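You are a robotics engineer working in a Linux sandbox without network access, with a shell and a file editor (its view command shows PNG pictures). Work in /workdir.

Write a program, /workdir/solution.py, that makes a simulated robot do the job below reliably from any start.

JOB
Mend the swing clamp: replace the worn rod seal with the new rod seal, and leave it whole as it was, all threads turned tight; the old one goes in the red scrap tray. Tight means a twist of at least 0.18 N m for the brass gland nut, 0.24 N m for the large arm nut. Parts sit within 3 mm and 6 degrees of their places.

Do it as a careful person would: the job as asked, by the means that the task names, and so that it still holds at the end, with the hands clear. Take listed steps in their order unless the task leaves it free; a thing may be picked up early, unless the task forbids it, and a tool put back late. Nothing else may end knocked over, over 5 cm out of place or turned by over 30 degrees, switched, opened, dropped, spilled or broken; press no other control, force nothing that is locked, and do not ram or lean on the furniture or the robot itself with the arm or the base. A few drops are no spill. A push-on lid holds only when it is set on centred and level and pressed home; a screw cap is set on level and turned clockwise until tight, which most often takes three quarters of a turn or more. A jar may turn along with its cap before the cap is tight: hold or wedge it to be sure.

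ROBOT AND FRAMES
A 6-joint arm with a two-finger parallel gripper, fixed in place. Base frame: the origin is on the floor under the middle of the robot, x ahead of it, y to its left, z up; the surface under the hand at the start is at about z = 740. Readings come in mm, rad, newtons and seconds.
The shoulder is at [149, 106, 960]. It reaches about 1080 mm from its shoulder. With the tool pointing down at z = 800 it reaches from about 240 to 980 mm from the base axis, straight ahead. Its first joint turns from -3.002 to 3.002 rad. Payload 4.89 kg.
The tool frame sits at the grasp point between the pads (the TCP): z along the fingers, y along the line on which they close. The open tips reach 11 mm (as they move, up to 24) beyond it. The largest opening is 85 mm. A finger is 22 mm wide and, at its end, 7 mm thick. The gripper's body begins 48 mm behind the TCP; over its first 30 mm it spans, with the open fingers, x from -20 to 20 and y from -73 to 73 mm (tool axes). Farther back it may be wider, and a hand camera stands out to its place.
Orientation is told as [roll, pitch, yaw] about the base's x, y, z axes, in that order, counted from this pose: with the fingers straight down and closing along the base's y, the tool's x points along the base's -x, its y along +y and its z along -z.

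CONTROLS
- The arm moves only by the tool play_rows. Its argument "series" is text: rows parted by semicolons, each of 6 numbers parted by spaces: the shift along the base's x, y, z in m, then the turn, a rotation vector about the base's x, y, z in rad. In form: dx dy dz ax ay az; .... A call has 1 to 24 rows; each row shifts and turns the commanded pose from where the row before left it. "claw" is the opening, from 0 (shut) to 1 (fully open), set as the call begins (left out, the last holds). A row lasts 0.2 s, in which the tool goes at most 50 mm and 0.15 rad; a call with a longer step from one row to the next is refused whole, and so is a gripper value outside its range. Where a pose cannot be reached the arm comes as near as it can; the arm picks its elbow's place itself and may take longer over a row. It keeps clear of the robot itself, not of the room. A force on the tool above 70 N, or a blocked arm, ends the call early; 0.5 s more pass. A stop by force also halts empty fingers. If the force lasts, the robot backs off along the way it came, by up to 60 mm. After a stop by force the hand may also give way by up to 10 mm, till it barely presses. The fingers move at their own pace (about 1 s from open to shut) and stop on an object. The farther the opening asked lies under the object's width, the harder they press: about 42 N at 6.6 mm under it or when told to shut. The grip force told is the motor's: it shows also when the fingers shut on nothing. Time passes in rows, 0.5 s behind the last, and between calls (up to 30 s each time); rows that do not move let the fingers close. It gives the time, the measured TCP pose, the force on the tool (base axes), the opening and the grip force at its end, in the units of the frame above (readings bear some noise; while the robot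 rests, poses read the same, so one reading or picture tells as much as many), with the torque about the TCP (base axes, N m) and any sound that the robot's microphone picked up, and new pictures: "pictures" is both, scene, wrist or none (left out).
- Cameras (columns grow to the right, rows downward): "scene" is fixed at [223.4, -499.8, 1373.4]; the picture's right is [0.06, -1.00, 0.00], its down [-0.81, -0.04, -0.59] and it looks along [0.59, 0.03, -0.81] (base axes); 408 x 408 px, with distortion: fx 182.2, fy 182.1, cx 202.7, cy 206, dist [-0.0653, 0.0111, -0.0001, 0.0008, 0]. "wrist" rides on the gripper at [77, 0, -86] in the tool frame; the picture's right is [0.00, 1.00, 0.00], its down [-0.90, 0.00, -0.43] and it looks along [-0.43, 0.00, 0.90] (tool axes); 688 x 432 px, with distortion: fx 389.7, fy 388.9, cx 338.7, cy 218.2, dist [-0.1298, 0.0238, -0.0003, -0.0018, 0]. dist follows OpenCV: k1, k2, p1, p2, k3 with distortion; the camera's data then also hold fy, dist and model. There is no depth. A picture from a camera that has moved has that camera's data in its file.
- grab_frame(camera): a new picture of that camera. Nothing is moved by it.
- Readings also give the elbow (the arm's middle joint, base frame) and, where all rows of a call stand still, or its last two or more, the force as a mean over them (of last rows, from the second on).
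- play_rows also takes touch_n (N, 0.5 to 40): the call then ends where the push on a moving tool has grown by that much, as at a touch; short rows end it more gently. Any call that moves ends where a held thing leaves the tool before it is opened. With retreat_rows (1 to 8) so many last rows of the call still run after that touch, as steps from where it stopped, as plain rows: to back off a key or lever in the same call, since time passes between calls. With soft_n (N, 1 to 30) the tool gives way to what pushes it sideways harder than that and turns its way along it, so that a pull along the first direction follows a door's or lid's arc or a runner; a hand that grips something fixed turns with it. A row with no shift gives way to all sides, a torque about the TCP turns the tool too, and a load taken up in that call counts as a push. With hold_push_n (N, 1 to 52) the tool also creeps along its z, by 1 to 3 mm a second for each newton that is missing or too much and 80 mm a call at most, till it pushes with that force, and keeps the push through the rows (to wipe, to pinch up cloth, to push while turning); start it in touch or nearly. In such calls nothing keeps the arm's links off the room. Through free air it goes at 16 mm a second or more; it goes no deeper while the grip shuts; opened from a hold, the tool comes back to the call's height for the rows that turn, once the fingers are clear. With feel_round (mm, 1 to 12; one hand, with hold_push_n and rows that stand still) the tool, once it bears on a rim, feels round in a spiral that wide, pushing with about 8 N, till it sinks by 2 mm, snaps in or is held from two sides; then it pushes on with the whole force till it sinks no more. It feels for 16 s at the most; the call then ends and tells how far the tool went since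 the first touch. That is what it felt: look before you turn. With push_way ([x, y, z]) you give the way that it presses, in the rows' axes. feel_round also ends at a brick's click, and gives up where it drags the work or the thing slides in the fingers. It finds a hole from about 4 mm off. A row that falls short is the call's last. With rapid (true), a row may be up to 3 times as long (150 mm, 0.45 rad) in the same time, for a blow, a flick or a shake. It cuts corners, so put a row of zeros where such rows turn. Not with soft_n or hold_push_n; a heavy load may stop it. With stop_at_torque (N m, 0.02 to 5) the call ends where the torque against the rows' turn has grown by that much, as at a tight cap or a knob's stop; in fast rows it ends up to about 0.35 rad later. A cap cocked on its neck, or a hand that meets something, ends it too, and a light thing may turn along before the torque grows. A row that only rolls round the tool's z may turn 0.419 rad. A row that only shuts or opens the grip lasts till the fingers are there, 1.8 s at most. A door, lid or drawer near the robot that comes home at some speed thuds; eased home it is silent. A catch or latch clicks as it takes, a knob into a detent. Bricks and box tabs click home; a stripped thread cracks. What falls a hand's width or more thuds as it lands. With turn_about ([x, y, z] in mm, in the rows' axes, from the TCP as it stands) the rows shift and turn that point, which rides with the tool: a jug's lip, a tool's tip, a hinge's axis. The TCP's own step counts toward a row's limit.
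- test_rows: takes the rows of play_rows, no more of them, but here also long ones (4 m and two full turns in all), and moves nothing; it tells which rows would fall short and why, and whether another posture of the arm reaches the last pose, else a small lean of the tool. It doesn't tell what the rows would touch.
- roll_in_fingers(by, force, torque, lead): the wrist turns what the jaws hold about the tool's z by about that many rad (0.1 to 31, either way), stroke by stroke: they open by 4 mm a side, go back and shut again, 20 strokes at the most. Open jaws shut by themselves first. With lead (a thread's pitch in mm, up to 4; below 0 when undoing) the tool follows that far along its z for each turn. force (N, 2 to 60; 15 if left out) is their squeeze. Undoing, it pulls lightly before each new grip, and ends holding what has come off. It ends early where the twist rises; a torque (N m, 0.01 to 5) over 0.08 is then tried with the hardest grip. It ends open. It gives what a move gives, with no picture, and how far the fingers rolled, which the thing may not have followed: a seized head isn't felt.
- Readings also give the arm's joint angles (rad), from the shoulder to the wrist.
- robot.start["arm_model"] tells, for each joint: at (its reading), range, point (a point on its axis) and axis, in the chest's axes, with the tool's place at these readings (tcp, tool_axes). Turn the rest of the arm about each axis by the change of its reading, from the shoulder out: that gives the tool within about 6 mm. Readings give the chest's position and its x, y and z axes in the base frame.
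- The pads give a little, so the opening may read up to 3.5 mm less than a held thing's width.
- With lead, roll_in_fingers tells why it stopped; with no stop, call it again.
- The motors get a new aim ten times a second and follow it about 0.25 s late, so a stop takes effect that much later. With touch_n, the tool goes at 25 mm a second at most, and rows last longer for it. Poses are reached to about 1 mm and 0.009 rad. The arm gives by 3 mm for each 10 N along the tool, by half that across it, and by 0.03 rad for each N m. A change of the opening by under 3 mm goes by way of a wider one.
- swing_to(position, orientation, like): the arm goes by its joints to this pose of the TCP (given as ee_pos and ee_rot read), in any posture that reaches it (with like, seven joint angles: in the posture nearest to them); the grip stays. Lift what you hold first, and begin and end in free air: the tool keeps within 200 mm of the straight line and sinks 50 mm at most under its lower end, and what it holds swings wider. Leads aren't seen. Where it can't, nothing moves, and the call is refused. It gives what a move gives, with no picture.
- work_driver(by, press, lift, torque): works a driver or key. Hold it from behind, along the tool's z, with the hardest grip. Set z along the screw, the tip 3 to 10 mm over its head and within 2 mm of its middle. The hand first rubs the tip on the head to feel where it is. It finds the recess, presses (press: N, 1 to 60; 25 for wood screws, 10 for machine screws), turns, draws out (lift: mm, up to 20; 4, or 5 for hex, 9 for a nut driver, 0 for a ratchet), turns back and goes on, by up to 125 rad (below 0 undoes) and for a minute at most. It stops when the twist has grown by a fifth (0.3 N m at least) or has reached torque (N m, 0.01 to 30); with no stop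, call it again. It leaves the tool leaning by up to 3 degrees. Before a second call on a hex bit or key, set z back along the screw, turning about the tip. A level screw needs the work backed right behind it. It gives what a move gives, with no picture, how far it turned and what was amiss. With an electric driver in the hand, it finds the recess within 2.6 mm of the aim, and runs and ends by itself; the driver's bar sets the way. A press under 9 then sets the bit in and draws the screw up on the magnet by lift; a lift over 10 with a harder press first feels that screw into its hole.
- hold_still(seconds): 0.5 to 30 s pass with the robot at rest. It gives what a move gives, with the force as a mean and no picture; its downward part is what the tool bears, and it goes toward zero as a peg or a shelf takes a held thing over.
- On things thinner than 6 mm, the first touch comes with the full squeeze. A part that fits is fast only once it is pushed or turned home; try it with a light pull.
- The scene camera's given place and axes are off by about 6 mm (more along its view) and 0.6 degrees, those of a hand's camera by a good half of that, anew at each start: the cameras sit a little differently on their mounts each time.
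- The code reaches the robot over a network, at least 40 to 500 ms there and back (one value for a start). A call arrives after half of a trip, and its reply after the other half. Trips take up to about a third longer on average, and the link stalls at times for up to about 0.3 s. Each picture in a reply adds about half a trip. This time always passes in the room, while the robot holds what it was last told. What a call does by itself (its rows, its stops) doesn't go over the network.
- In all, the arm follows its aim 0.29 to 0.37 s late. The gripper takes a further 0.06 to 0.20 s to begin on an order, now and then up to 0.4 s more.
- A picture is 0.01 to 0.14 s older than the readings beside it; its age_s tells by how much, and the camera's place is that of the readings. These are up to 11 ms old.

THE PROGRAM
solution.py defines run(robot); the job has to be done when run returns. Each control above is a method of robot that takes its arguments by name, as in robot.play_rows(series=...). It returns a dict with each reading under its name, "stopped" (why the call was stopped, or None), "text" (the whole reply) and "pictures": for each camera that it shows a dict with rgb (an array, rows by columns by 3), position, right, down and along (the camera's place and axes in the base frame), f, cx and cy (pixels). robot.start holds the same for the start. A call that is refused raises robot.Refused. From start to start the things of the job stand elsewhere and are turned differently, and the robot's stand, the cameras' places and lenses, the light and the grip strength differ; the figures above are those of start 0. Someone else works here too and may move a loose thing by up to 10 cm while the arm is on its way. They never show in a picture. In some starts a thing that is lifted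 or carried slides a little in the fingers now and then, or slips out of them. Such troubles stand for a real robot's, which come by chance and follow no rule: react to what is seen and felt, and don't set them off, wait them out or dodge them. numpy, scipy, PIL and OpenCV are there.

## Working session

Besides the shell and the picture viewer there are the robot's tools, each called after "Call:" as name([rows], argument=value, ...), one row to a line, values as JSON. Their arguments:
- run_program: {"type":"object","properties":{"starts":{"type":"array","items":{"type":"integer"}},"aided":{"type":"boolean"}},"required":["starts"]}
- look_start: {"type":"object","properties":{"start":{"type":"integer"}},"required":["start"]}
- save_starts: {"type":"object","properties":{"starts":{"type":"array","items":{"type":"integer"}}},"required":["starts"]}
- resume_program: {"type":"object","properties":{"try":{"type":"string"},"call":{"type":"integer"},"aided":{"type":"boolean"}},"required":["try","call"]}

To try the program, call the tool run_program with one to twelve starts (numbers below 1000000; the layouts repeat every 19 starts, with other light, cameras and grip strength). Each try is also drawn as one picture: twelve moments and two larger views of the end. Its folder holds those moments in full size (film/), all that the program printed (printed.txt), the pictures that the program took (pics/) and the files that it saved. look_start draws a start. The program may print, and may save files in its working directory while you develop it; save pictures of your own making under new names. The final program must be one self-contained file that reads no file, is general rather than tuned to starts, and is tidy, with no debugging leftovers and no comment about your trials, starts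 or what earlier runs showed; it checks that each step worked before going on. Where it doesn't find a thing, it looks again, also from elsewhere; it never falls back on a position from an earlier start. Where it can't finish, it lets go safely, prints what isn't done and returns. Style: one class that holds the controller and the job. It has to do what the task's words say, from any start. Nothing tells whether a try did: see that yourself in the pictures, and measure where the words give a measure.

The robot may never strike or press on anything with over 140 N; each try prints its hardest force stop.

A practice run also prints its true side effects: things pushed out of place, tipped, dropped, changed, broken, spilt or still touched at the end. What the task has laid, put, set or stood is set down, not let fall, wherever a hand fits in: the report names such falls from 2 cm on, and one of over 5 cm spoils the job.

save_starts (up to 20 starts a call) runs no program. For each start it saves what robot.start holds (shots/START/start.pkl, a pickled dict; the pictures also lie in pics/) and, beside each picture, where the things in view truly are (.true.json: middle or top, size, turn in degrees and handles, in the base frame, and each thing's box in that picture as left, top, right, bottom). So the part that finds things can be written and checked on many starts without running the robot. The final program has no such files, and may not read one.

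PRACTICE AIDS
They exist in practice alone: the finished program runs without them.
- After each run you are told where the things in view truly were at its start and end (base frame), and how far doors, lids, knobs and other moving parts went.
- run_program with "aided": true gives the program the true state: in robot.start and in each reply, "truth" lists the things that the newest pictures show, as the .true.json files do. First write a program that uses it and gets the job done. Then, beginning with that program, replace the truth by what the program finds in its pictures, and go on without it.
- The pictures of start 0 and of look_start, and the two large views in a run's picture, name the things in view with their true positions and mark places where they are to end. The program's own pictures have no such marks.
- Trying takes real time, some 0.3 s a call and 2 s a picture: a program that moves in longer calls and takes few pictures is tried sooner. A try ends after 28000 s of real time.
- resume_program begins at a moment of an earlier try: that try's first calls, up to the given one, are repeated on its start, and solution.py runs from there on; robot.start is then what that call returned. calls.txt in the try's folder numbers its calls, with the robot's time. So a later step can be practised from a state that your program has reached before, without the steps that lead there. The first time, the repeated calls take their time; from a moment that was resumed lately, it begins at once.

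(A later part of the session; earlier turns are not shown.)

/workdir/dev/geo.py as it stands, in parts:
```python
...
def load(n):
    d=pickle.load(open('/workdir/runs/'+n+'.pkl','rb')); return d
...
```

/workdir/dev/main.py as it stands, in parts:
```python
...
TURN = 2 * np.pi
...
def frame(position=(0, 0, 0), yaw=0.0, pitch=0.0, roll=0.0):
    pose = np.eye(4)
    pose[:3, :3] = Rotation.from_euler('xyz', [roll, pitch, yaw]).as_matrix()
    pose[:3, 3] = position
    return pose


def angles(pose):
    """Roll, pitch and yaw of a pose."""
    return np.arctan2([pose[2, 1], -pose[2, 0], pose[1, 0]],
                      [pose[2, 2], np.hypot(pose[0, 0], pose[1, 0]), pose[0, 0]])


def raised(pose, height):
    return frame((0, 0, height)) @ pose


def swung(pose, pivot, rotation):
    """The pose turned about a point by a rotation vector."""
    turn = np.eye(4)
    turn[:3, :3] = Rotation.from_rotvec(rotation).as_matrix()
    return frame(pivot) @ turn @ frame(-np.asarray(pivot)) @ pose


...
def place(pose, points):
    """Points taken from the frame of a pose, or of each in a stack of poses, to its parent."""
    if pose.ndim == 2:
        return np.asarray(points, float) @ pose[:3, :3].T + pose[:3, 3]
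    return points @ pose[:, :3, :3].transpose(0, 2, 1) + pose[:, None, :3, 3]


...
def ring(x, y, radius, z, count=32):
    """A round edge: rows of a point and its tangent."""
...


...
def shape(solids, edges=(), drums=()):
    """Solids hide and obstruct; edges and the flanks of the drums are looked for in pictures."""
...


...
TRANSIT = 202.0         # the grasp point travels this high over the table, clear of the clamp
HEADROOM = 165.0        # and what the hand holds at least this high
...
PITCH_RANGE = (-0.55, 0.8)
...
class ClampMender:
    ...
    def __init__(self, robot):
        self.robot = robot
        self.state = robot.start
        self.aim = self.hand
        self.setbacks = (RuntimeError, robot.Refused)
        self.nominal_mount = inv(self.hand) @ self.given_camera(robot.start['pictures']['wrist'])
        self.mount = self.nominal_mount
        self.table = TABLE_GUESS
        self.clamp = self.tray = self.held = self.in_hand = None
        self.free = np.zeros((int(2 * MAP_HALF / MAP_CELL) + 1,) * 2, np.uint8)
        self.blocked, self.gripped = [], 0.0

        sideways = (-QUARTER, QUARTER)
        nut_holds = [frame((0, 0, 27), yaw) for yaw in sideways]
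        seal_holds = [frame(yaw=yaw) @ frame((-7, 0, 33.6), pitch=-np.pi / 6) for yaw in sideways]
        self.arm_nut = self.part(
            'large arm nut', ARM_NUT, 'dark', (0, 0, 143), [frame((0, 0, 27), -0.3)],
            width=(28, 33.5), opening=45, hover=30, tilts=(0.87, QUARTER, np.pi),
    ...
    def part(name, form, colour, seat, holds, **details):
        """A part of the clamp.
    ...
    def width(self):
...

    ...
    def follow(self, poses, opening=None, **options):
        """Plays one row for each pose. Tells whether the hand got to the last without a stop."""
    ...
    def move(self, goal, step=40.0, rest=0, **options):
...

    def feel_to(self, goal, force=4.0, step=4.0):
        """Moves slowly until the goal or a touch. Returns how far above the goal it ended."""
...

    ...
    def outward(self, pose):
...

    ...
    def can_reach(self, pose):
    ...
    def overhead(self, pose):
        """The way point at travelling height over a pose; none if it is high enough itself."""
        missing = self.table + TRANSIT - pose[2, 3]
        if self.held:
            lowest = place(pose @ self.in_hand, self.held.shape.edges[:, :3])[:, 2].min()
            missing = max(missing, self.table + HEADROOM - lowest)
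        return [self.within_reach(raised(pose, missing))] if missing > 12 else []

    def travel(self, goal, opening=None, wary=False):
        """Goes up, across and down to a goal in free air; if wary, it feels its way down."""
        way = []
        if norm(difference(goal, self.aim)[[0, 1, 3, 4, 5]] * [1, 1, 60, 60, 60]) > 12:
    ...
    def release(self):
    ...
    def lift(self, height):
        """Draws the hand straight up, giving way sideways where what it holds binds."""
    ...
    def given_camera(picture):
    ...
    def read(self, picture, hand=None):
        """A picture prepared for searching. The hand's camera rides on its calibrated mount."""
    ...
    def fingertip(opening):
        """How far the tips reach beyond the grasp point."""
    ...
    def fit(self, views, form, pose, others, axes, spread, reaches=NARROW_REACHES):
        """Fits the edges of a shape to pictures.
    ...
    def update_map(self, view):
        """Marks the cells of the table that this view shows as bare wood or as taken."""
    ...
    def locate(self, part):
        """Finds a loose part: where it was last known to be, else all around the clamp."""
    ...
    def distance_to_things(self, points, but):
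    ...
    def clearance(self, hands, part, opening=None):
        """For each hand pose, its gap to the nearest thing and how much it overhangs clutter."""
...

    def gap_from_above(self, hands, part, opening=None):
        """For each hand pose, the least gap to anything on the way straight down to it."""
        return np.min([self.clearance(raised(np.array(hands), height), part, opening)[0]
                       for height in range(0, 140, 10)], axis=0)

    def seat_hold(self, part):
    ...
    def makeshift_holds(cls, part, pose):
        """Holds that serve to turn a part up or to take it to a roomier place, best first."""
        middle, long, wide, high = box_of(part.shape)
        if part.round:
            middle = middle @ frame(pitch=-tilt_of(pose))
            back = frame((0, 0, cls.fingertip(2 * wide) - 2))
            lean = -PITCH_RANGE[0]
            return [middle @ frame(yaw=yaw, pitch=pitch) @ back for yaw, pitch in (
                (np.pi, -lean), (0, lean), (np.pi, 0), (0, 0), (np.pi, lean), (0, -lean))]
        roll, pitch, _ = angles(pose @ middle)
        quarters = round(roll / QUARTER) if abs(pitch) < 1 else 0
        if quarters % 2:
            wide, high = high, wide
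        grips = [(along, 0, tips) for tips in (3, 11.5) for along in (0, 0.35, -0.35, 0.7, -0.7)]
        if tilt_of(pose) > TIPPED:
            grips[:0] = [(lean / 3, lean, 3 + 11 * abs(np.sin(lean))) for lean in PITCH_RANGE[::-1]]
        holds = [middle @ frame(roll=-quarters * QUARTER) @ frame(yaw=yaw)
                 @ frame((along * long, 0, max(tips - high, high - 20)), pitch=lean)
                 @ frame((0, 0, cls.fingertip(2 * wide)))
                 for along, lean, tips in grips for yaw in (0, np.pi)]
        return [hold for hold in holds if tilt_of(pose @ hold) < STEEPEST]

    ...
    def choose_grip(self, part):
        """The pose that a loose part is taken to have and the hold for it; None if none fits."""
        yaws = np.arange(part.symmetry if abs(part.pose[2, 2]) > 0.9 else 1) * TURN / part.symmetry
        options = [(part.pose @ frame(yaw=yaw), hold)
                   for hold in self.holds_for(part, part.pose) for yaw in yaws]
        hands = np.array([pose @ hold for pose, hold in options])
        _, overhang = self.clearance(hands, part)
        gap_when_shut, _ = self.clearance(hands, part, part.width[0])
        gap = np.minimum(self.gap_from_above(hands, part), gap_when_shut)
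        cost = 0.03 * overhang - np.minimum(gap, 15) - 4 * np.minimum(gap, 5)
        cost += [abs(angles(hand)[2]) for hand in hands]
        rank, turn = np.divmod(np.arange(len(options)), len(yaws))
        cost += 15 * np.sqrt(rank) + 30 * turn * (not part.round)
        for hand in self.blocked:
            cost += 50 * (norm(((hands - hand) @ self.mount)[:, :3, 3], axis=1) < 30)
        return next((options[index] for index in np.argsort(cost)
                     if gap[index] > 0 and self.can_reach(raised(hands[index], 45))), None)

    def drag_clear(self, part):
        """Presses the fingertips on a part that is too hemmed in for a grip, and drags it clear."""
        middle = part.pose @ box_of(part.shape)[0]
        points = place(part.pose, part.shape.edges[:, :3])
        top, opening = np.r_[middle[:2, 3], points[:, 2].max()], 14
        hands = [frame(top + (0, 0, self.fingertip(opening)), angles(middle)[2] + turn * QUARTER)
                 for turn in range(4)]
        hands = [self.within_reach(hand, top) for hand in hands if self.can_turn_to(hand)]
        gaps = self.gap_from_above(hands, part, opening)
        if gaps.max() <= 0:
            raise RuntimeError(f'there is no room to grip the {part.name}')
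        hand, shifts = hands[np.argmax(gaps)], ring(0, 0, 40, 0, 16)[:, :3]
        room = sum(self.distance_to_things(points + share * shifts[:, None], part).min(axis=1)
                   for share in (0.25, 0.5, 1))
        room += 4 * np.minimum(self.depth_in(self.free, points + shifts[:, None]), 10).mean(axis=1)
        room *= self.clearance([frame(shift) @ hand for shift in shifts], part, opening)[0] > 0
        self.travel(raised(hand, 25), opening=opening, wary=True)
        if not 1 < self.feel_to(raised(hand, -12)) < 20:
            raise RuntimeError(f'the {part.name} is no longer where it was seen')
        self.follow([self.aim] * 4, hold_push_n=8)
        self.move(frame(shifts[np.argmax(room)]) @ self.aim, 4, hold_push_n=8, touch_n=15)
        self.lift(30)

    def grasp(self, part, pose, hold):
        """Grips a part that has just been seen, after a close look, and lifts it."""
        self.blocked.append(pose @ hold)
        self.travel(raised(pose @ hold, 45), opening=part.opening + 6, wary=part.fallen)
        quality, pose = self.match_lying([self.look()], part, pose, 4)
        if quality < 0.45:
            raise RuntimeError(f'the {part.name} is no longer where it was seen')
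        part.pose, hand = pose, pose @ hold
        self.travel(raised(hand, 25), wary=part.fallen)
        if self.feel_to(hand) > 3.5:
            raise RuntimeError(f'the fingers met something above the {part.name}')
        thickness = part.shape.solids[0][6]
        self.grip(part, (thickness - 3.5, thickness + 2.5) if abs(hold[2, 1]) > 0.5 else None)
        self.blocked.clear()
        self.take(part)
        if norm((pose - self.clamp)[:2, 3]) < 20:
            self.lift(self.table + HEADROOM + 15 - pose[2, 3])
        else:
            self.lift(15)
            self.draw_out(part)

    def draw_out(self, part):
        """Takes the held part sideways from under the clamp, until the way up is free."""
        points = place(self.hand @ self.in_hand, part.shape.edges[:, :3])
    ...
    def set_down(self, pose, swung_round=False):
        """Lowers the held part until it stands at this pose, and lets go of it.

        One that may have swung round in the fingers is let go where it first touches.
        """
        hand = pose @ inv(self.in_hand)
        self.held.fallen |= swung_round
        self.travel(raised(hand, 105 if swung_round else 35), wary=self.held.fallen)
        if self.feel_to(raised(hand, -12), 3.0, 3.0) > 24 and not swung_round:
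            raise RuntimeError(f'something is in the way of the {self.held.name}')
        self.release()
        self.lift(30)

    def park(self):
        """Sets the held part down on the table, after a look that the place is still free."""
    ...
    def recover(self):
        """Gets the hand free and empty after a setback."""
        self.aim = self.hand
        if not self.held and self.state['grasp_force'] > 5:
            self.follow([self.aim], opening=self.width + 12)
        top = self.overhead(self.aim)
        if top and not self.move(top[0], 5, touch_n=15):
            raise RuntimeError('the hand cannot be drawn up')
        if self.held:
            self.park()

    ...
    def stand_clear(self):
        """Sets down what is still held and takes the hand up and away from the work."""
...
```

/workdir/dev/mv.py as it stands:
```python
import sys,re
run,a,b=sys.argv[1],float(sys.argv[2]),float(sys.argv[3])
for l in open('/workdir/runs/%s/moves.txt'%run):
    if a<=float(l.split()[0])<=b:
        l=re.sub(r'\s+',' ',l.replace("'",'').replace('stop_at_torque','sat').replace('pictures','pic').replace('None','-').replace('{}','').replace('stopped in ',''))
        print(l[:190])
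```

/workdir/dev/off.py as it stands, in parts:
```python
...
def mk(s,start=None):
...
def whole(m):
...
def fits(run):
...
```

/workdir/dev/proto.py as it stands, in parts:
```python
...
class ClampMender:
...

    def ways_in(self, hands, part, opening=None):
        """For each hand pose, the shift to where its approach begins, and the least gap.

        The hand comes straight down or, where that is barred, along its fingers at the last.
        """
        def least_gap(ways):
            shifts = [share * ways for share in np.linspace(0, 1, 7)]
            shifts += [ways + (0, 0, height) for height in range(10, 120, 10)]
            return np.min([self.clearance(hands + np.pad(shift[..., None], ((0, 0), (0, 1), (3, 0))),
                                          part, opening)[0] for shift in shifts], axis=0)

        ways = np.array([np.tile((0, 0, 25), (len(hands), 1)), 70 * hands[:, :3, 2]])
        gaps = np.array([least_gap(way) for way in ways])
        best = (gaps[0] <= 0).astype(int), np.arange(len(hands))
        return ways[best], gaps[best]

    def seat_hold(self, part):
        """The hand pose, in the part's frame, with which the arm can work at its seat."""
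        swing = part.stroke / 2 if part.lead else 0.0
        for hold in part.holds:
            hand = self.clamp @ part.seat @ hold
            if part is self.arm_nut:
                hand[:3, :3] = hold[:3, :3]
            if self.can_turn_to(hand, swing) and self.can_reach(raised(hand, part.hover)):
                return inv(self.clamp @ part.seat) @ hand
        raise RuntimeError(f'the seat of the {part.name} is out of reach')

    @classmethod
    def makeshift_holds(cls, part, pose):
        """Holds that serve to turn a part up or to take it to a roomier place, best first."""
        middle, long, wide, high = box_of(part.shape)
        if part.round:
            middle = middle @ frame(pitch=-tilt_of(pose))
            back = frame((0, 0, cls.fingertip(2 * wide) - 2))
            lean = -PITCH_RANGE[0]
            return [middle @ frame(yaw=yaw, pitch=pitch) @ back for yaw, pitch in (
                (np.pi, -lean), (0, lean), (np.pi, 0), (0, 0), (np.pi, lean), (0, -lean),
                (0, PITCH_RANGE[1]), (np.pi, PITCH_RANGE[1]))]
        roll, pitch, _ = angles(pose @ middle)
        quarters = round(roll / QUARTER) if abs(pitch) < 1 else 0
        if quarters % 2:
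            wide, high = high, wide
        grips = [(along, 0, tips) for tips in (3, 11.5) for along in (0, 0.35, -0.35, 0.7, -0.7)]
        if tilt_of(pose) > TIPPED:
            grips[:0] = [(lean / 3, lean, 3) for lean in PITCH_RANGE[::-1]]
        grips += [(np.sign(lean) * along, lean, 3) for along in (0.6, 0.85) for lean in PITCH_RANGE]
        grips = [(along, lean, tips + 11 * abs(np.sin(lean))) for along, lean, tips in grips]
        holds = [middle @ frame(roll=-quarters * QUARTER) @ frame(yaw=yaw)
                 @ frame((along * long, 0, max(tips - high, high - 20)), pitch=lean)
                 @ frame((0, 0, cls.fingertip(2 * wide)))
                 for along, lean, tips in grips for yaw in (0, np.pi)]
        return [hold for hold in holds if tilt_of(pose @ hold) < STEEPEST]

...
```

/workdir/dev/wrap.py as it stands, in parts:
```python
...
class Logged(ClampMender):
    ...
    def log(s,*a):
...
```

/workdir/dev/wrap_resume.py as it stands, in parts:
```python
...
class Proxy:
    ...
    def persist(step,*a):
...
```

```bash
cd /workdir/dev; python3 - <<'E'
s=open('main.py').read()
def rep(old,new):
    global s
    assert s.count(old)==1,(s.count(old),old); s=s.replace(old,new)
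rep('''def swung(pose, pivot, rotation):''','''def shifted(poses, shifts):
    """Each pose in a stack moved by its own shift."""
    moved = poses.copy()
    moved[:, :3, 3] += shifts
    return moved


def swung(pose, pivot, rotation):''')
rep('''        self.clamp = self.tray = self.held = self.in_hand = None
''','''        self.clamp = self.tray = self.held = self.in_hand = self.way_out = None
''')
rep('''    def gap_from_above(self, hands, part, opening=None):
        """For each hand pose, the least gap to anything on the way straight down to it."""
        return np.min([self.clearance(raised(np.array(hands), height), part, opening)[0]
                       for height in range(0, 140, 10)], axis=0)
''','''    def ways_in(self, hands, part, opening=None):
        """For each hand pose, the shift to where its approach begins, and the least gap on it.

        The hand comes straight down or, where that is barred, along its fingers at the last.
        """
        def least_gap(way):
            shifts = [share * way for share in np.linspace(0, 1, 7)]
            shifts += [way + (0, 0, height) for height in range(10, 120, 10)]
            return np.min([self.clearance(shifted(hands, shift), part, opening)[0]
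                           for shift in shifts], axis=0)

        ways = np.array([np.tile((0, 0, 25), (len(hands), 1)), 70 * hands[:, :3, 2]])
        gaps = np.array([least_gap(way) for way in ways])
        best = (gaps[0] <= 0).astype(int), np.arange(len(hands))
        return ways[best], gaps[best]

    def go_in(self, hand, way, **options):
        """Feels along an approach to a hand pose. Returns how far above the pose it ended."""
        self.travel(frame(way) @ hand, **options)
        self.way_out = way if way[:2].any() else None
        return self.feel_to(hand)

    def back_out(self):
        """Leaves a cramped place by the way that the hand came in. Tells if there was one."""
        way, self.way_out = self.way_out, None
        if way is not None:
            self.feel_to(frame(way) @ self.aim, 8)
        return way is not None
''')
rep('''            lean = -PITCH_RANGE[0]
            return [middle @ frame(yaw=yaw, pitch=pitch) @ back for yaw, pitch in (
                (np.pi, -lean), (0, lean), (np.pi, 0), (0, 0), (np.pi, lean), (0, -lean))]''',
'''            lean, steep = np.abs(PITCH_RANGE)
            return [middle @ frame((0, 0, 2 * (pitch > lean)), yaw, pitch) @ back
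                    for yaw, pitch in ((np.pi, -lean), (0, lean), (np.pi, 0), (0, 0),
                                       (np.pi, lean), (0, -lean), (0, steep), (np.pi, steep))]''')
rep('''            grips[:0] = [(lean / 3, lean, 3 + 11 * abs(np.sin(lean))) for lean in PITCH_RANGE[::-1]]
''','''            grips[:0] = [(lean / 3, lean, 3) for lean in PITCH_RANGE[::-1]]
        grips += [(np.sign(lean) * along, lean, 3) for along in (0.6, 0.85) for lean in PITCH_RANGE]
        grips = [(along, lean, tips + 11 * abs(np.sin(lean))) for along, lean, tips in grips]
''')
rep('''        """The pose that a loose part is taken to have and the hold for it; None if none fits."""''',
'''        """A loose part's pose, a hold for it, its approach and the gap; None if no hold fits."""''')
rep('''        gap_when_shut, _ = self.clearance(hands, part, part.width[0])
        gap = np.minimum(self.gap_from_above(hands, part), gap_when_shut)
''','''        gap_when_shut, _ = self.clearance(hands, part, part.width[0])
        ways, gap = self.ways_in(hands, part)
        gap = np.minimum(gap, gap_when_shut)
''')
rep('''        cost += [abs(angles(hand)[2]) for hand in hands]
''','''        cost += np.abs([angles(hand)[2] for hand in hands]) + 20 * ways[:, :2].any(axis=1)
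''')
rep('''        return next((options[index] for index in np.argsort(cost)
''','''        return next(((*options[index], ways[index], gap[index]) for index in np.argsort(cost)
''')
a=s.index("        hands = [frame(top + (0, 0, self.fingertip(opening))"); b=s.index("        room = sum(self.distance_to_things(points + share")
s=s[:a]+'''        leans, turns = np.array(list(product((0, 0.4, 0.8, 1.1), np.arange(24) * TURN / 24))).T
        hands = np.array([frame(top + (0, 0, 4), angles(middle)[2] + turn, lean)
                          @ frame((-11 * (lean > 0), 0, self.fingertip(opening)))
                          for lean, turn in zip(leans, turns)])
        ways, gaps = self.ways_in(raised(hands, -4), part, opening)
        cost = 8 * leans + 10 * np.maximum(hands[:, :3, 2] @ self.outward(middle), 0)
        best = next((index for index in np.argsort(cost - np.minimum(gaps, 10))
                     if gaps[index] > 0 and self.can_reach(raised(hands[index], 25))), None)
        if best is None:
            raise RuntimeError(f'there is no room to grip the {part.name}')
        hand, shifts = hands[best], ring(0, 0, 40, 0, 16)[:, :3]
'''+s[b:]
rep('''        self.travel(raised(hand, 25), opening=opening, wary=True)
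        if not 1 < self.feel_to(raised(hand, -12)) < 20:
            raise RuntimeError(f'the {part.name} is no longer where it was seen')
        self.follow([self.aim] * 4, hold_push_n=8)
        self.move(frame(shifts[np.argmax(room)]) @ self.aim, 4, hold_push_n=8, touch_n=15)
        self.lift(30)

    def grasp(self, part, pose, hold):
        """Grips a part that has just been seen, after a close look, and lifts it."""
        self.blocked.append(pose @ hold)
        self.travel(raised(pose @ hold, 45), opening=part.opening + 6, wary=part.fallen)
''','''        if (self.go_in(hand, ways[best], opening=opening, wary=True) > 4
                or self.feel_to(raised(hand, -16)) < 1):
            raise RuntimeError(f'the {part.name} is no longer where it was seen')
        press = dict(hold_push_n=8, push_way=[0, 0, -1])
        self.follow([self.aim] * 4, **press)
        self.move(frame(shifts[np.argmax(room)]) @ self.aim, 4, touch_n=15, **press)
        self.back_out()
        self.lift(30)

    def grasp(self, part, pose, hold, way, gap):
        """Grips a part that has just been seen, after a close look, and lifts it."""
        self.blocked.append(pose @ hold)
        self.travel(frame(way + (0, 0, 20)) @ pose @ hold, opening=part.opening + min(gap, 6),
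                    wary=part.fallen)
''')
rep('''        self.travel(raised(hand, 25), wary=part.fallen)
        if self.feel_to(hand) > 3.5:
''','''        if self.go_in(hand, way, wary=part.fallen) > 3.5:
''')
rep('''        if norm((pose - self.clamp)[:2, 3]) < 20:
            self.lift(self.table + HEADROOM + 15 - pose[2, 3])
        else:
            self.lift(15)
            self.draw_out(part)
''','''        if norm((pose - self.clamp)[:2, 3]) < 20:
            self.way_out = None
            self.lift(self.table + HEADROOM + 15 - pose[2, 3])
        else:
            if not self.back_out():
                self.lift(15)
            self.draw_out(part)
''')
rep('''            self.follow([self.aim], opening=self.width + 12)
        top''','''            self.follow([self.aim], opening=self.width + 12)
        self.back_out()
        top''')
open('main.py','w').write(s)
E
awk 'length>100' main.py; grep -n 'gap_from_above' main.py; OMP_NUM_THREADS=1 timeout 550 python3 cover2.py | grep -v '^   '; sed -n '/def drag_clear/,/def draw_out/p' main.py
```

```text
plate bare on base {'grip': 56, 'drag': 0, 'none': 0} 12s
plate bare beside {'grip': 144, 'drag': 0, 'none': 0} 12s
arm plate on base {'grip': 70, 'drag': 3, 'none': 2} 17s
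arm plate beside {'grip': 225, 'drag': 0, 'none': 0} 17s
brass plate on base {'grip': 38, 'drag': 7, 'none': 10} 20s
brass plate beside {'grip': 139, 'drag': 6, 'none': 0} 20s
large arm on base {'grip': 39, 'drag': 5, 'none': 6} 22s
large arm beside {'grip': 143, 'drag': 7, 'none': 0} 22s
seal bare on base {'grip': 41, 'drag': 6, 'none': 6} 17s
seal bare beside {'grip': 146, 'drag': 1, 'none': 0} 17s
    def drag_clear(self, part):
        """Presses the fingertips on a part that is too hemmed in for a grip, and drags it clear."""
        middle = part.pose @ box_of(part.shape)[0]
        points = place(part.pose, part.shape.edges[:, :3])
        top, opening = np.r_[middle[:2, 3], points[:, 2].max()], 14
        leans, turns = np.array(list(product((0, 0.4, 0.8, 1.1), np.arange(24) * TURN / 24))).T
        hands = np.array([frame(top + (0, 0, 4), angles(middle)[2] + turn, lean)
                          @ frame((-11 * (lean > 0), 0, self.fingertip(opening)))
                          for lean, turn in zip(leans, turns)])
        ways, gaps = self.ways_in(raised(hands, -4), part, opening)
        cost = 8 * leans + 10 * np.maximum(hands[:, :3, 2] @ self.outward(middle), 0)
        best = next((index for index in np.argsort(cost - np.minimum(gaps, 10))
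                     if gaps[index] > 0 and self.can_reach(raised(hands[index], 25))), None)
        if best is None:
            raise RuntimeError(f'there is no room to grip the {part.name}')
        hand, shifts = hands[best], ring(0, 0, 40, 0, 16)[:, :3]
        room = sum(self.distance_to_things(points + share * shifts[:, None], part).min(axis=1)
                   for share in (0.25, 0.5, 1))
        room += 4 * np.minimum(self.depth_in(self.free, points + shifts[:, None]), 10).mean(axis=1)
        room *= self.clearance([frame(shift) @ hand for shift in shifts], part, opening)[0] > 0
        if (self.go_in(hand, ways[best], opening=opening, wary=True) > 4
                or self.feel_to(raised(hand, -16)) < 1):
            raise RuntimeError(f'the {part.name} is no longer where it was seen')
        press = dict(hold_push_n=8, push_way=[0, 0, -1])
        self.follow([self.aim] * 4, **press)
        self.move(frame(shifts[np.argmax(room)]) @ self.aim, 4, touch_n=15, **press)
        self.back_out()
        self.lift(30)

    def grasp(self, part, pose, hold, way, gap):
        """Grips a part that has just been seen, after a close look, and lifts it."""
        self.blocked.append(pose @ hold)
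        self.travel(frame(way + (0, 0, 20)) @ pose @ hold, opening=part.opening + min(gap, 6),
                    wary=part.fallen)
        quality, pose = self.match_lying([self.look()], part, pose, 4)
        if quality < 0.45:
            raise RuntimeError(f'the {part.name} is no longer where it was seen')
        part.pose, hand = pose, pose @ hold
        if self.go_in(hand, way, wary=part.fallen) > 3.5:
            raise RuntimeError(f'the fingers met something above the {part.name}')
        thickness = part.shape.solids[0][6]
        self.grip(part, (thickness - 3.5, thickness + 2.5) if abs(hold[2, 1]) > 0.5 else None)
        self.blocked.clear()
        self.take(part)
        if norm((pose - self.clamp)[:2, 3]) < 20:
            self.way_out = None
            self.lift(self.table + HEADROOM + 15 - pose[2, 3])
        else:
            if not self.back_out():
                self.lift(15)
            self.draw_out(part)

    def draw_out(self, part):
```

```bash
cd /workdir/dev; python3 - <<'E'
s=open('main.py').read()
def rep(old,new):
    global s
    assert s.count(old)==1,(s.count(old),old); s=s.replace(old,new)
rep("self.feel_to(frame(way) @ self.aim, 8)\n        return way is not None","self.feel_to(frame(way) @ self.aim, 12)\n        return way is not None")
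rep('''        return next(((*options[index], ways[index], gap[index]) for index in np.argsort(cost)
                     if gap[index] > 0 and self.can_reach(raised(hands[index], 45))), None)''',
'''        starts = shifted(hands, ways + (0, 0, 20))
        return next(((*options[index], ways[index], gap[index]) for index in np.argsort(cost)
                     if gap[index] > 0 and self.can_reach(starts[index])), None)''')
open('main.py','w').write(s)
E
cat > mk_resume2.py <<'E'
# harness that goes on from a moment of a clean run: state is rebuilt from the run's pictures
import sys,base64,zlib,glob,json
from off import *
run='049_start202'; R='/workdir/runs/'+run+'/pics/'
def pic(n):
    p=json.load(open(R+'%03d_wrist.json'%n)); p['rgb']=cv2.imread(R+'%03d_wrist.png'%n)[:,:,::-1].copy(); return p
st=pickle.load(open('/workdir/runs/046_start149/start.pkl','rb'))
m=mk(0,st); nominal=m.nominal_mount
p0=pic(0); print('#',np.array(json.load(open(R+'000_wrist.json'))['position']),file=sys.stderr)
m.state=dict(m.state,grip_width=85)
def view(n): p=pic(n); return m.read(p,m.given_camera(p)@inv(nominal))
vs=[view(n) for n in (9,14,18,22,26,32)]
pose,q,ch=m.fit(vs,whole(m),frame((840,-220,740)),[],np.eye(3),(5,5,8,0,0,0.03,4,4,7,.01,.01,.01),reaches=(14,12,10,8,6,5,4,3,3,2.5,2,2))
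print('#',pose[:3,3],angles(pose),q,ch[:3,3],file=sys.stderr)
m.clamp,m.table,m.mount=pose,pose[2,3],m.mount@ch
for p in (m.worn_seal,*m.stack): p.pose=m.clamp@p.seat
for n in (37,41,46): m.update_map(view(n))
m.tray=frame((860,20,m.table)); m.new_seal.pose=frame((656,-169,m.table)); m.arm_nut.pose=frame((756,-76,m.table)); m.arm.pose=raised(m.arm.pose,48)
L=lambda a: None if a is None else np.asarray(a).tolist()
st={k:st[k] for k in ('pictures','arm_model','ee_pos','ee_rot')}
st['pictures']={'wrist':{k:(L(x) if isinstance(x,np.ndarray) else x) for k,x in st['pictures']['wrist'].items() if k!='rgb'}}
D=dict(start=st,mount=L(m.mount),clamp=L(m.clamp),tray=L(m.tray),poses=[L(p.pose) for p in m.parts],free=L(m.free))
blob=base64.b64encode(zlib.compress(pickle.dumps(D,2))).decode()
print(f'''
import base64,zlib
class Proxy:
    def __init__(s,robot,start): s._r=robot; s.start=start
    def __getattr__(s,k): return getattr(s._r,k)
class Shown(Logged):
    def choose_grip(s,part):
        r=super().choose_grip(part)
        s.log('  GRIP',part.name,None if r is None else ((r[0]@r[1])[:3,3],angles(r[0]@r[1]),r[2],r[3])); return r
def run(robot):
    D=pickle.loads(zlib.decompress(base64.b64decode("{blob}")))
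    A=lambda a: None if a is None else np.array(a)
    m=Shown(Proxy(robot,D['start'])); m.state=robot.start; m.aim=m.hand
    m.mount,m.clamp,m.tray=A(D['mount']),A(D['clamp']),A(D['tray']); m.table=m.clamp[2,3]; m.free=np.array(D['free'],np.uint8)
    for p,q in zip(m.parts,D['poses']): p.pose=A(q)
    import builtins; p=builtins.print
    def pr(*a,**k):
        if 'file' not in k: m.log('PRINT',*a)
        p(*a,**k)
    globals()['print']=pr
    m.arm.fallen=True
    m.recover(); m.persist(m.remove,m.arm); m.persist(m.install,m.arm); m.stand_clear()
''')
E
python3 mk_resume2.py > wrap_resume.py; python3 - <<'E'
import pickle,numpy as np,glob
for r in ('046_start149','046_start154','044_start137','048_start141'):
    s=pickle.load(open(f'/workdir/runs/{r}/start.pkl','rb')); print(r,np.round(s['arm_model']['point'][0]),s['ee_pos'],s['pictures']['wrist']['position'])
E
cat main.py wrap.py wrap_resume.py > ../solution.py
```

```text
046_start149 [60.  0.  0.] [506.2, -312.8, 1051.6] [ 430.4 -312.6 1138.3]
046_start154 [60.  0.  0.] [525.3, 194.5, 1144.3] [ 449.7  194.6 1230.6]
044_start137 [60.  0.  0.] [525.2, -174.5, 1059.7] [ 447.2 -175.  1146.2]
048_start141 [60.  0.  0.] [569.6, 17.2, 1074.4] [ 491.8   17.1 1161.1]
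# [ 298.1 -286.7 1183.2]
# [ 839.18 -219.8   739.85] [ 0. -0. -0.] 0.8727852586817859 [-1.01  2.52 -6.78]
```

Call:
save_starts(starts=[202])

```text
shots/202: start.pkl, pics/000_scene.true.json, pics/000_wrist.true.json
```

```bash
cd /workdir/dev; sed -i "s#/workdir/runs/046_start149/start.pkl#/workdir/shots/202/start.pkl#" mk_resume2.py; python3 mk_resume2.py > wrap_resume.py; cat main.py wrap.py wrap_resume.py > ../solution.py; sed -n 78,88p ../runs/049_start202/calls.txt
```

```text
78 193.7 s play_rows
79 195.5 s play_rows
80 197.1 s play_rows
81 200.1 s play_rows
82 200.4 s test_rows
83 200.8 s test_rows
84 201.7 s test_rows
85 202.0 s test_rows
86 202.3 s test_rows
87 205.0 s play_rows
88 206.6 s play_rows# [ 298.1 -286.7 1183.2]
# [ 839.18 -219.8   739.85] [ 0. -0. -0.] 0.8727852586817859 [-1.01  2.52 -6.78]
```

Call:
resume_program(try="049_start202", call=88, aided=true)

```text
start 202: the program ran to its end; ended at 489 s after 145 calls; force stops 0; side effects: none; picture: runs/051_start202/film.png
truly, at the start (base frame, mm): new rod seal middle [656.0, -169.0, 749.0], turned 105.0 degrees; gland plate middle [840.0, -220.0, 815.0], turned -90.0 degrees; clamp arm middle [805.0, -220.0, 871.0], turned -90.0 degrees; brass gland nut middle [840.0, -174.0, 833.0], turned -90.0 degrees; brass gland nut middle [840.0, -266.0, 833.0], turned -90.0 degrees; large arm nut middle [840.0, -220.0, 893.0], turned -90.0 degrees; scrap top [860.0, 20.0, 744.0], turned -90.0 degrees
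truly, at the end (base frame, mm): new rod seal middle [656.0, -169.0, 749.0], turned 105.0 degrees; gland plate middle [840.0, -220.0, 815.0], turned -90.0 degrees; clamp arm middle [805.0, -220.0, 871.0], turned -90.0 degrees; brass gland nut middle [840.0, -174.0, 833.0], turned -90.0 degrees; brass gland nut middle [840.0, -266.0, 833.0], turned -90.0 degrees; large arm nut middle [756.0, -76.0, 750.0], turned 158.0 degrees; scrap top [860.0, 20.0, 744.0], turned -90.0 degrees; red scrap tray middle [860.0, 20.0, 755.0], turned -90.0 degrees; leaflet middle [1054.0, -345.0, 873.0], turned -88.0 degrees
```

```bash
cd /workdir; grep -v -e share -e 'fit v' runs/051_start202/log.txt | cut -c1-220; python3 dev/mv.py 051_start202 240 330 | cut -c1-200 | grep -v pic | head -34
```

```text
   207 RECOVER
   207 STEP remove clamp arm calls 0
   255   GRIP clamp arm (array([ 778.76, -157.55,  774.44]), array([-0.05,  0.9 ,  1.72]), array([ 0.,  0., 25.]), np.float64(1.0560897801278202))
   312   slid clamp arm False [0. 0. 0. 0. 0. 0.]
   365   GRIP clamp arm (array([678.87,  11.06, 766.49]), array([-0.05,  0.09,  1.6 ]), array([ 0.,  0., 25.]), np.float64(70.94219913741053))
   413   slid clamp arm True [ 0.22  0.21 -0.03 -0.   -0.6  -0.  ]
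   427 STEP install clamp arm calls 61
   436   GRIP clamp arm (array([ 742.82, -396.64,  769.66]), array([-0.  ,  0.1 ,  1.57]), array([ 0.,  0., 25.]), np.float64(91.53756688220375))
   465   slid clamp arm True [ 0.1   0.19 -0.13  0.    0.16  0.  ]
   473 feel [0.5, 0.1, -11.0] stopped in row 3: it sank and bears again, or is held from two sides; the commanded pose is now the measured one
   482 RECOVER
 243 12 85 aim [ 777.99 -169.97 941.85] [ 0. -0.2 -1.3] err [-0.39 -1.33 1.25 0.44 2.16 -1.4 ] F [0.37, 0.07, 0.13] M [0.02, -0.02, 0.01] w 84.7 g 0.0 
 245 3 - aim [ 777.99 -169.97 941.85] [ 0. -0.2 -1.3] err [ 0.91 -0.43 0.65 0.44 2.16 0.6 ] F [0.03, 0.08, 0.11] M [-0.01, 0.0, -0.02] w 84.7 g 0.1 
 252 21 85 aim [ 777.01 -243.11 941.85] [-0. -0.2 1.3] err [-0.51 1.21 -0.85 2.45 1.35 0.4 ] F [-0.1, -0.05, 0.23] M [0.05, 0.0, 0.04] w 84.7 g 0.0 
 254 3 - aim [ 777.01 -243.11 941.85] [-0. -0.2 1.3] err [-0.31 -0.59 0.55 2.45 1.35 0.4 ] F [-0.02, -0.32, 0.18] M [-0.01, 0.02, 0.02] w 84.7 g 0.1 
 284 12 47.05608978012782 aim [ 778.76 -157.55 941.85] [-0.05 0.9 1.72] err [-1.56 -0.25 0.25 -0.02 0.1 -2.04] F [0.3, -0.6, 0.4] M [0.02, 0.01, 0.01] w 46.9 g 0.1 
 292 27 47.05608978012782 {touch_n: 8} aim [ 778.76 -157.55 819.44] [-0.05 0.9 1.72] err [ 0.14 -0.05 0.76 -1.01 -0.05 -3.04] F [-1.11, 0.36, 0.51] M [0.03, -0.04, 0.01] w 46.9 g 0.1 
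 295 6 - {touch_n: 8} aim [ 778.41 -158.65 801.59] [-0.05 0.9 1.72] err [-0.41 -1.05 -0.69 -1.01 -0.05 -3.24] F [-0.16, -0.06, -0.2] M [0.01, 0.02, 0.0] w 46.9 g 0.1 
 298 7 - {touch_n: 4.0} aim [ 778.41 -158.65 776.59] [-0.05 0.9 1.72] err [-0.71 -0.65 -0.49 -1.01 -0.05 -3.24] F [0.5, -0.4, -0.2] M [0.0, 0.0, 0.0] w 46.9 g 0.1 
 300 1 0 aim [ 778.41 -158.65 776.59] [-0.05 0.9 1.72] err [-0.71 -0.65 -0.39 -1.19 1.18 -4.8 ] F [-0.08, 0.19, 0.14] M [-0.01, 0.06, 0.03] w 29.9 g 43.9 
 301 3 - {touch_n: 15} aim [ 778.41 -158.65 791.59] [-0.05 0.9 1.72] err [-0.71 -1.65 -1.09 4.74 2.07 -4.8 ] F [0.2, -0.3, -3.7] M [0.19, 0.03, 0.04] w 29.9 g 44.0 
 307 4 - aim [ 778.41 -158.65 941.85] [-0.05 0.9 1.72] err [ 0.39 -0.95 0.95 -1.73 -2.04 -0.88] F [-0.8, -1.6, -2.7] M [0.13, 0.02, -0.01] w 29.9 g 43.7 
 310 10 - aim [683.11 9.35 941.85] [0. 0.91 1.57] err [-2.01 -1.65 0.55 1.09 4.2 -3.14] F [-0.56, 0.26, -3.44] M [0.08, -0.01, -0.01] w 29.9 g 43.6 
 311 3 - aim [683.11 9.35 941.85] [0. 0.91 1.57] err [ 0.99 0.15 -0.25 -1.9 -0.13 5.36] F [-0.04, 0.2, -3.4] M [0.12, 0.0, 0.01] w 29.9 g 43.2 
 320 17 - {touch_n: 8} aim [683.11 9.35 871.7 ] [0. 0.91 1.57] err [ 1.39 3.05 -1.1 -1.9 -0.13 5.36] F [-0.18, 0.29, -3.43] M [0.12, 0.01, 0.03] w 29.9 g 44.4 
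 321 3 - aim [683.11 9.35 871.7 ] [0. 0.91 1.57] err [ 0.49 0.45 0.4 1.1 -0.13 -3.64] F [0.06, 0.09, -3.24] M [0.15, 0.01, 0.01] w 29.9 g 44.3 
 326 39 - {touch_n: 3.0} aim [683.11 9.35 828.7 ] [0. 0.91 1.57] err [ 0.19 -2.05 0. -0.9 -0.12 -3.64] F [0.4, -0.5, -2.7] M [0.07, -0.01, 0.0] w 29.9 g 44.1 row 17: the force on the tool ch
 327 1 46 aim [683.11 9.35 828.7 ] [0. 0.91 1.57] err [ 0.19 -2.05 0. 1.1 -0.13 -3.64] F [-0.12, 0.08, -0.82] M [0.01, 0.01, 0.02] w 46.7 g 0.2 
 330 6 - {touch_n: 15} aim [683.11 9.35 858.7 ] [0. 0.91 1.57] err [ 0.09 -2.35 0. 1.1 -0.13 -3.64] F [0.1, -0.1, -1.4] M [0.0, -0.02, 0.03] w 46.7 g 0.0 
```

```bash
cd /workdir/dev; python3 - <<'E'
s=open('main.py').read()
def rep(old,new):
    global s
    assert s.count(old)==1,(s.count(old),old); s=s.replace(old,new)
rep('''        """The way point at travelling height over a pose; none if it is high enough itself."""
        missing = self.table + TRANSIT - pose[2, 3]
        if self.held:
            lowest = place(pose @ self.in_hand, self.held.shape.edges[:, :3])[:, 2].min()
            missing = max(missing, self.table + HEADROOM - lowest)
''','''        """The way point at travelling height over a pose; none if it is high enough itself.

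        A part that was taken up after a fall may swing down in the fingers.
        """
        missing = self.table + TRANSIT - pose[2, 3]
        if self.held:
            points = place(pose @ self.in_hand, self.held.shape.edges[:, :3]) - pose[:3, 3]
            hanging = norm(points, axis=1) if self.held.fallen else -points[:, 2]
            missing = max(missing, self.table + HEADROOM + hanging.max() - pose[2, 3])
''')
rep('''        One that may have swung round in the fingers is let go where it first touches.
''','''        One that may have swung round in the fingers is let go where it bears firmly.
''')
rep('''        if self.feel_to(raised(hand, -12), 3.0, 3.0) > 24 and not swung_round:
''','''        short = self.feel_to(raised(hand, -12), 8.0 if swung_round else 3.0, 3.0)
        if short > 24 and not swung_round:
''')
open('main.py','w').write(s)
E
cat > wrap_cramp.py <<'E'


class Cramped(Logged):
    """Stands a round part in cramped places on the base plate on purpose, to test that it is got out again."""
    no_grip=0
    def drag_clear(s,part):
        s.log('DRAG',part.name,place(inv(s.clamp),part.pose[:3,3])); super().drag_clear(part)
    def go_in(s,hand,way,**o):
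        r=super().go_in(hand,way,**o); s.log('  GO_IN',place(inv(s.clamp),hand[:3,3]),angles(hand),way,'short %.1f'%r); return r
    def choose_grip(s,part):
        if s.no_grip: s.no_grip=0; return None
        return super().choose_grip(part)
    def mend(s):
        s.persist(s.find_clamp); s.persist(s.find_loose_things)
        if s.clamp[1,3]<-200: part=s.new_seal; spots=[(-52,36,0),(-48,-42,1),(-12,-66,0),(30,62,1)]
        else:
            part=s.arm_nut; s.persist(s.remove,part); spots=[(-52,30,0),(-58,-30,1),(-10,64,0),(-40,-48,1)]
        for x,y,drag in spots:
            try:
                s.locate(part); home=part.pose
                part.pose=s.clamp@frame((x,y,10)); choice=s.choose_grip(part); part.pose=home
                s.log('TEST',x,y,drag,None if choice is None else (angles(choice[0]@choice[1]),choice[2],choice[3]))
                if choice is None: continue
                pose,hold,way,gap=choice
                k=min(np.arange(24)*TURN/24,key=lambda k:-min(s.clearance([home@frame(yaw=k)@hold],part)[0][0],30)+5*abs(angles(home@frame(yaw=k)@hold)[2])+40*(home@frame(yaw=k)@hold)[0,2])
                s.grasp(part,home@frame(yaw=k),hold,np.array([0,0,25.]),6)
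                hand=pose@inv(s.in_hand)
                s.go_in(raised(hand,3),way,wary=True); s.feel_to(raised(hand,-4),3); s.release(); s.back_out(); s.lift(20)
                part.fallen=True; s.no_grip=drag; s.log('PLACED')
                s.persist(s.pick_up,part); s.log('REGAINED'); s.park()
            except RuntimeError as e:
                s.log('test failed',e); s.recover(); s.persist(s.pick_up,part); s.park()
        s.stand_clear()
ATTEMPTS=6
Logged=Cramped
E
cat main.py wrap.py wrap_cramp.py > ../solution.py
```

```text
(no output)
```

Call:
run_program(starts=[141,144], aided=true)

```text
start 141: the program ran to its end; ended at 979 s after 618 calls; force stops 0; side effects: none; picture: runs/052_start141/film.png
truly, at the start (base frame, mm): new rod seal middle [629.0, -424.0, 749.0], turned 5.0 degrees; gland plate middle [690.0, -220.0, 815.0], turned -90.0 degrees; clamp arm middle [655.0, -220.0, 871.0], turned -90.0 degrees; brass gland nut middle [690.0, -174.0, 833.0], turned -90.0 degrees; brass gland nut middle [690.0, -266.0, 833.0], turned -90.0 degrees; large arm nut middle [690.0, -220.0, 893.0], turned -90.0 degrees; scrap top [710.0, 20.0, 744.0], turned -90.0 degrees; red scrap tray middle [710.0, 20.0, 755.0], turned -90.0 degrees
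truly, at the end (base frame, mm): new rod seal middle [618.0, -88.0, 749.0], turned 15.0 degrees; gland plate middle [690.0, -220.0, 815.0], turned -90.0 degrees; clamp arm middle [655.0, -220.0, 871.0], turned -90.0 degrees; brass gland nut middle [690.0, -174.0, 833.0], turned -90.0 degrees; brass gland nut middle [690.0, -266.0, 833.0], turned -90.0 degrees; large arm nut middle [690.0, -220.0, 893.0], turned -90.0 degrees; scrap top [710.0, 20.0, 744.0], turned -90.0 degrees; red scrap tray middle [710.0, 20.0, 755.0], turned -90.0 degrees
Setback: the new rod seal is no longer where it was seen.
Setback: the new rod seal is no longer where it was seen.
Setback: the new rod seal is no longer where it was seen.
Setback: the new rod seal is no longer where it was seen.
Setback: the new rod seal is no longer where it was seen.
Setback: the new rod seal is no longer where it was seen.
Setback: the new rod seal is no longer where it was seen.
Setback: the new rod seal is no longer where it was seen.
Setback: the new rod seal is no longer where it was seen.

start 144: the program ran to its end; ended at 626 s after 361 calls; force stops 0; side effects: none; picture: runs/052_start144/film.png
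truly, at the start (base frame, mm): new rod seal middle [777.0, -310.0, 749.0], turned 63.0 degrees; gland plate middle [740.0, -170.0, 815.0], turned -90.0 degrees; clamp arm middle [705.0, -170.0, 871.0], turned -90.0 degrees; brass gland nut middle [740.0, -124.0, 833.0], turned -90.0 degrees; brass gland nut middle [740.0, -216.0, 833.0], turned -90.0 degrees; large arm nut middle [740.0, -170.0, 893.0], turned -90.0 degrees; scrap top [760.0, 70.0, 744.0], turned -90.0 degrees
truly, at the end (base frame, mm): new rod seal middle [777.0, -310.0, 749.0], turned 63.0 degrees; gland plate middle [740.0, -170.0, 815.0], turned -90.0 degrees; clamp arm middle [705.0, -170.0, 871.0], turned -90.0 degrees; brass gland nut middle [740.0, -124.0, 833.0], turned -90.0 degrees; brass gland nut middle [740.0, -216.0, 833.0], turned -90.0 degrees; large arm nut middle [655.0, -25.0, 750.0], turned 68.0 degrees; scrap top [760.0, 70.0, 744.0], turned -90.0 degrees; red scrap tray middle [760.0, 70.0, 755.0], turned -90.0 degrees
```

```bash
cd /workdir; for r in 052_start141 052_start144; do echo == $r; grep -v -e share -e 'fit v' -e RECOVER runs/$r/log.txt | cut -c1-170; done; grep -B3 'no longer' runs/052_start141/log.txt | grep -v -e '^--' -e PRINT | cut -c1-170
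```

```text
== 052_start141
     0 STEP find_clamp  calls 0
    33 STEP find_loose_things  calls 15
    57 TEST -52 36 0 (array([ 0.  , -0.52, -0.78]), array([-24.81,  24.68,  60.62]), np.float64(2.5812971652744405))
    66   GO_IN [ -68.09 -203.9    33.68] [ 0.   -0.52  0.  ] [ 0.  0. 25.] short -0.5
    83   GO_IN [-56.48  40.62  46.23] [-0.   -0.52 -0.78] [-24.81  24.68  60.62] short -0.2
    91 PLACED
    91 STEP pick_up new rod seal calls 40
   134   GO_IN [-56.31  40.46  44.43] [ 0.   -0.52 -0.79] [-24.75  24.75  60.62] short 0.6
   139 REGAINED
   145   slid new rod seal True [-0.07  0.08  0.04  0.    0.51 -0.  ]
   149   slid new rod seal True [-0.04  0.   -0.   -0.    0.13  0.  ]
   163 TEST -48 -42 1 (array([ 0.  , -0.52,  0.79]), array([-24.68, -24.81,  60.62]), np.float64(6.8393498489311))
   173   GO_IN [-79.26 131.68  33.58] [ 0.   -0.52  0.  ] [ 0.  0. 25.] short -0.6
   190   GO_IN [-52.22 -46.26  46.23] [-0.   -0.53  0.79] [-24.68 -24.81  60.62] short 0.3
   198 PLACED
   198 STEP pick_up new rod seal calls 87
   218 DRAG new rod seal [-46.34 -40.03   9.44]
   239   GO_IN [-60.56 -48.19  52.13] [ 0.    1.1  -2.62] [ 0.  0. 25.] short -0.0
   285 PRINT Setback: the new rod seal is no longer where it was seen.
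   331 PRINT Setback: the new rod seal is no longer where it was seen.
   379 PRINT Setback: the new rod seal is no longer where it was seen.
   427 PRINT Setback: the new rod seal is no longer where it was seen.
   472 PRINT Setback: the new rod seal is no longer where it was seen.
   524 PRINT Setback: the new rod seal is no longer where it was seen.
   524 test failed 6 attempts failed
   530 STEP pick_up new rod seal calls 196
   573 PRINT Setback: the new rod seal is no longer where it was seen.
   624 PRINT Setback: the new rod seal is no longer where it was seen.
   674 PRINT Setback: the new rod seal is no longer where it was seen.
   730   GO_IN [ -45.25 -100.07   28.7 ] [ 0.    0.8  -1.57] [ 0.  0. 25.] short 0.3
   738   slid new rod seal True [-3.43  0.01  3.05 -0.    2.85  0.  ]
   792   GO_IN [ -67.01 -170.15   34.07] [ 0.   -0.52  0.52] [ 0.  0. 25.] short 0.1
   802   slid new rod seal True [-0.19  0.09  0.03  0.    0.43 -0.  ]
   817 TEST -12 -66 0 (array([ 0.  , -0.52,  1.05]), array([ 0.,  0., 25.]), np.float64(1.9873112746485049))
   827   GO_IN [-101.95  215.62   33.64] [ 0.   -0.52  0.  ] [ 0.  0. 25.] short 0.3
   837 test failed the hand was stopped on its way
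   845   slid new rod seal True [ 1.09  0.11  0.15 -0.   -6.46  0.  ]
   855 STEP pick_up new rod seal calls 315
   868   GO_IN [-89.92 131.7   33.66] [ 0.   -0.52  0.  ] [ 0.  0. 25.] short -0.1
   876   slid new rod seal True [-0.23  0.08  0.43 -0.    0.5  -0.  ]
   892 TEST 30 62 1 (array([ 0.  , -0.52, -2.35]), array([ 0.,  0., 25.]), np.float64(8.799107166581962))
   901   GO_IN [-102.5   203.89   33.63] [ 0.   -0.52  0.  ] [ 0.  0. 25.] short -0.4
   914 test failed the hand was stopped on its way
   924   slid new rod seal True [ 0.13  0.11  0.26  0.   -1.98  0.  ]
   934 STEP pick_up new rod seal calls 353
   947   GO_IN [-78.37 131.96  33.63] [ 0.   -0.52  0.  ] [ 0.  0. 25.] short -1.2
   955   slid new rod seal True [-0.25  0.1   0.35  0.    0.41 -0.  ]
   959   slid new rod seal True [-1.69  0.01  0.18  0.    1.87 -0.  ]
== 052_start144
     0 STEP find_clamp  calls 0
    38 STEP find_loose_things  calls 15
    60 STEP remove large arm nut calls 23
   153   slid large arm nut True [ 0.81  0.09 -1.45 -0.    0.16 -0.  ]
   167 TEST -52 30 0 (array([0.  , 0.8 , 2.09]), array([-25.08,  43.5 ,  48.77]), np.float64(2.336153936199171))
   167 test failed a place is out of reach
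   167 STEP pick_up large arm nut calls 53
   178   GO_IN [-84.51 143.05  27.03] [ 0.   -0.   -0.04] [ 0.  0. 25.] short -0.8
   190   slid large arm nut True [ 0.39  0.02 -1.43 -0.    0.11  0.  ]
   204 TEST -58 -30 1 (array([-0.  , -0.55,  1.05]), array([-18.31, -31.68,  59.68]), np.float64(3.0172722755922408))
   214   GO_IN [ -83.73 -155.13   28.27] [-0.   -0.55 -0.  ] [ 0.  0. 25.] short -0.4
   231   GO_IN [-63.4  -39.42  41.  ] [ 0.01 -0.56  1.04] [-18.31 -31.68  59.68] short -0.1
   239 PLACED
   239 STEP pick_up large arm nut calls 85
   264 DRAG large arm nut [-57.15 -28.84  10.23]
   292   GO_IN [-68.74 -40.44  54.92] [ 0.    1.1  -2.36] [-44.11 -44.11  31.75] short -1.4
   358   GO_IN [-117.27  -36.26   32.9 ] [ 0.   -0.55 -0.04] [ 0.  0. 25.] short 0.3
   370   slid large arm nut True [-0.01 -0.09 -0.02 -0.   -0.49  0.  ]
   426   GO_IN [ -72.21 -133.39   27.59] [ 0.   -0.    0.75] [ 0.  0. 25.] short -0.9
   429 REGAINED
   437   slid large arm nut True [ 1.04  0.04 -1.53 -0.    0.35 -0.  ]
   452 TEST -10 64 0 (array([-0.  , -0.55, -1.31]), array([ 0.,  0., 25.]), np.float64(2.8599001094193106))
   462   GO_IN [-96.1  143.33  28.26] [-0.   -0.55 -0.  ] [ 0.  0. 25.] short -0.5
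   474 test failed the hand was stopped on its way
   483   slid large arm nut True [ 0.3  -0.1  -0.44  0.    0.39 -0.  ]
   493 STEP pick_up large arm nut calls 169
   508   GO_IN [-85.26 216.06  27.05] [ 0.   -0.   -0.04] [ 0.  0. 25.] short -1.5
   516   slid large arm nut True [ 1.35 -0.02 -1.66 -0.   -0.56  0.  ]
   533 TEST -40 -48 1 (array([-0.  , -0.55,  0.78]), array([ 0.,  0., 25.]), np.float64(0.3327207617817898))
   543   GO_IN [-96.86 144.04  28.25] [-0.   -0.55 -0.  ] [ 0.  0. 25.] short -0.5
   555 test failed the hand was stopped on its way
   566   slid large arm nut True [ 0.35 -0.12 -0.53 -0.    0.43 -0.  ]
   576 STEP pick_up large arm nut calls 207
   591   GO_IN [-83.67 215.59  27.05] [ 0.   -0.   -0.04] [ 0.  0. 25.] short 0.8
   602   slid large arm nut True [ 0.78 -0.02 -0.79  0.   -0.11  0.  ]
   285       share wood 0.94
   285       share red 0.00
   285       share green 1.00
   331       share wood 0.97
   331       share red 0.00
   331       share green 1.00
   379       share wood 0.93
   379       share red 0.00
   379       share green 1.00
   427       share wood 1.00
   427       share red 0.00
   427       share green 1.00
   472       share wood 0.96
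   472       share red 0.00
   472       share green 1.00
   524       share wood 0.98
   524       share red 0.00
   524       share green 0.96
   573       share wood 0.93
   573       share red 0.00
   573       share green 1.00
   624       share wood 1.00
   624       share red 0.00
   624       share green 1.00
   674       share wood 0.93
   674       share red 0.00
   674       share green 1.00
```

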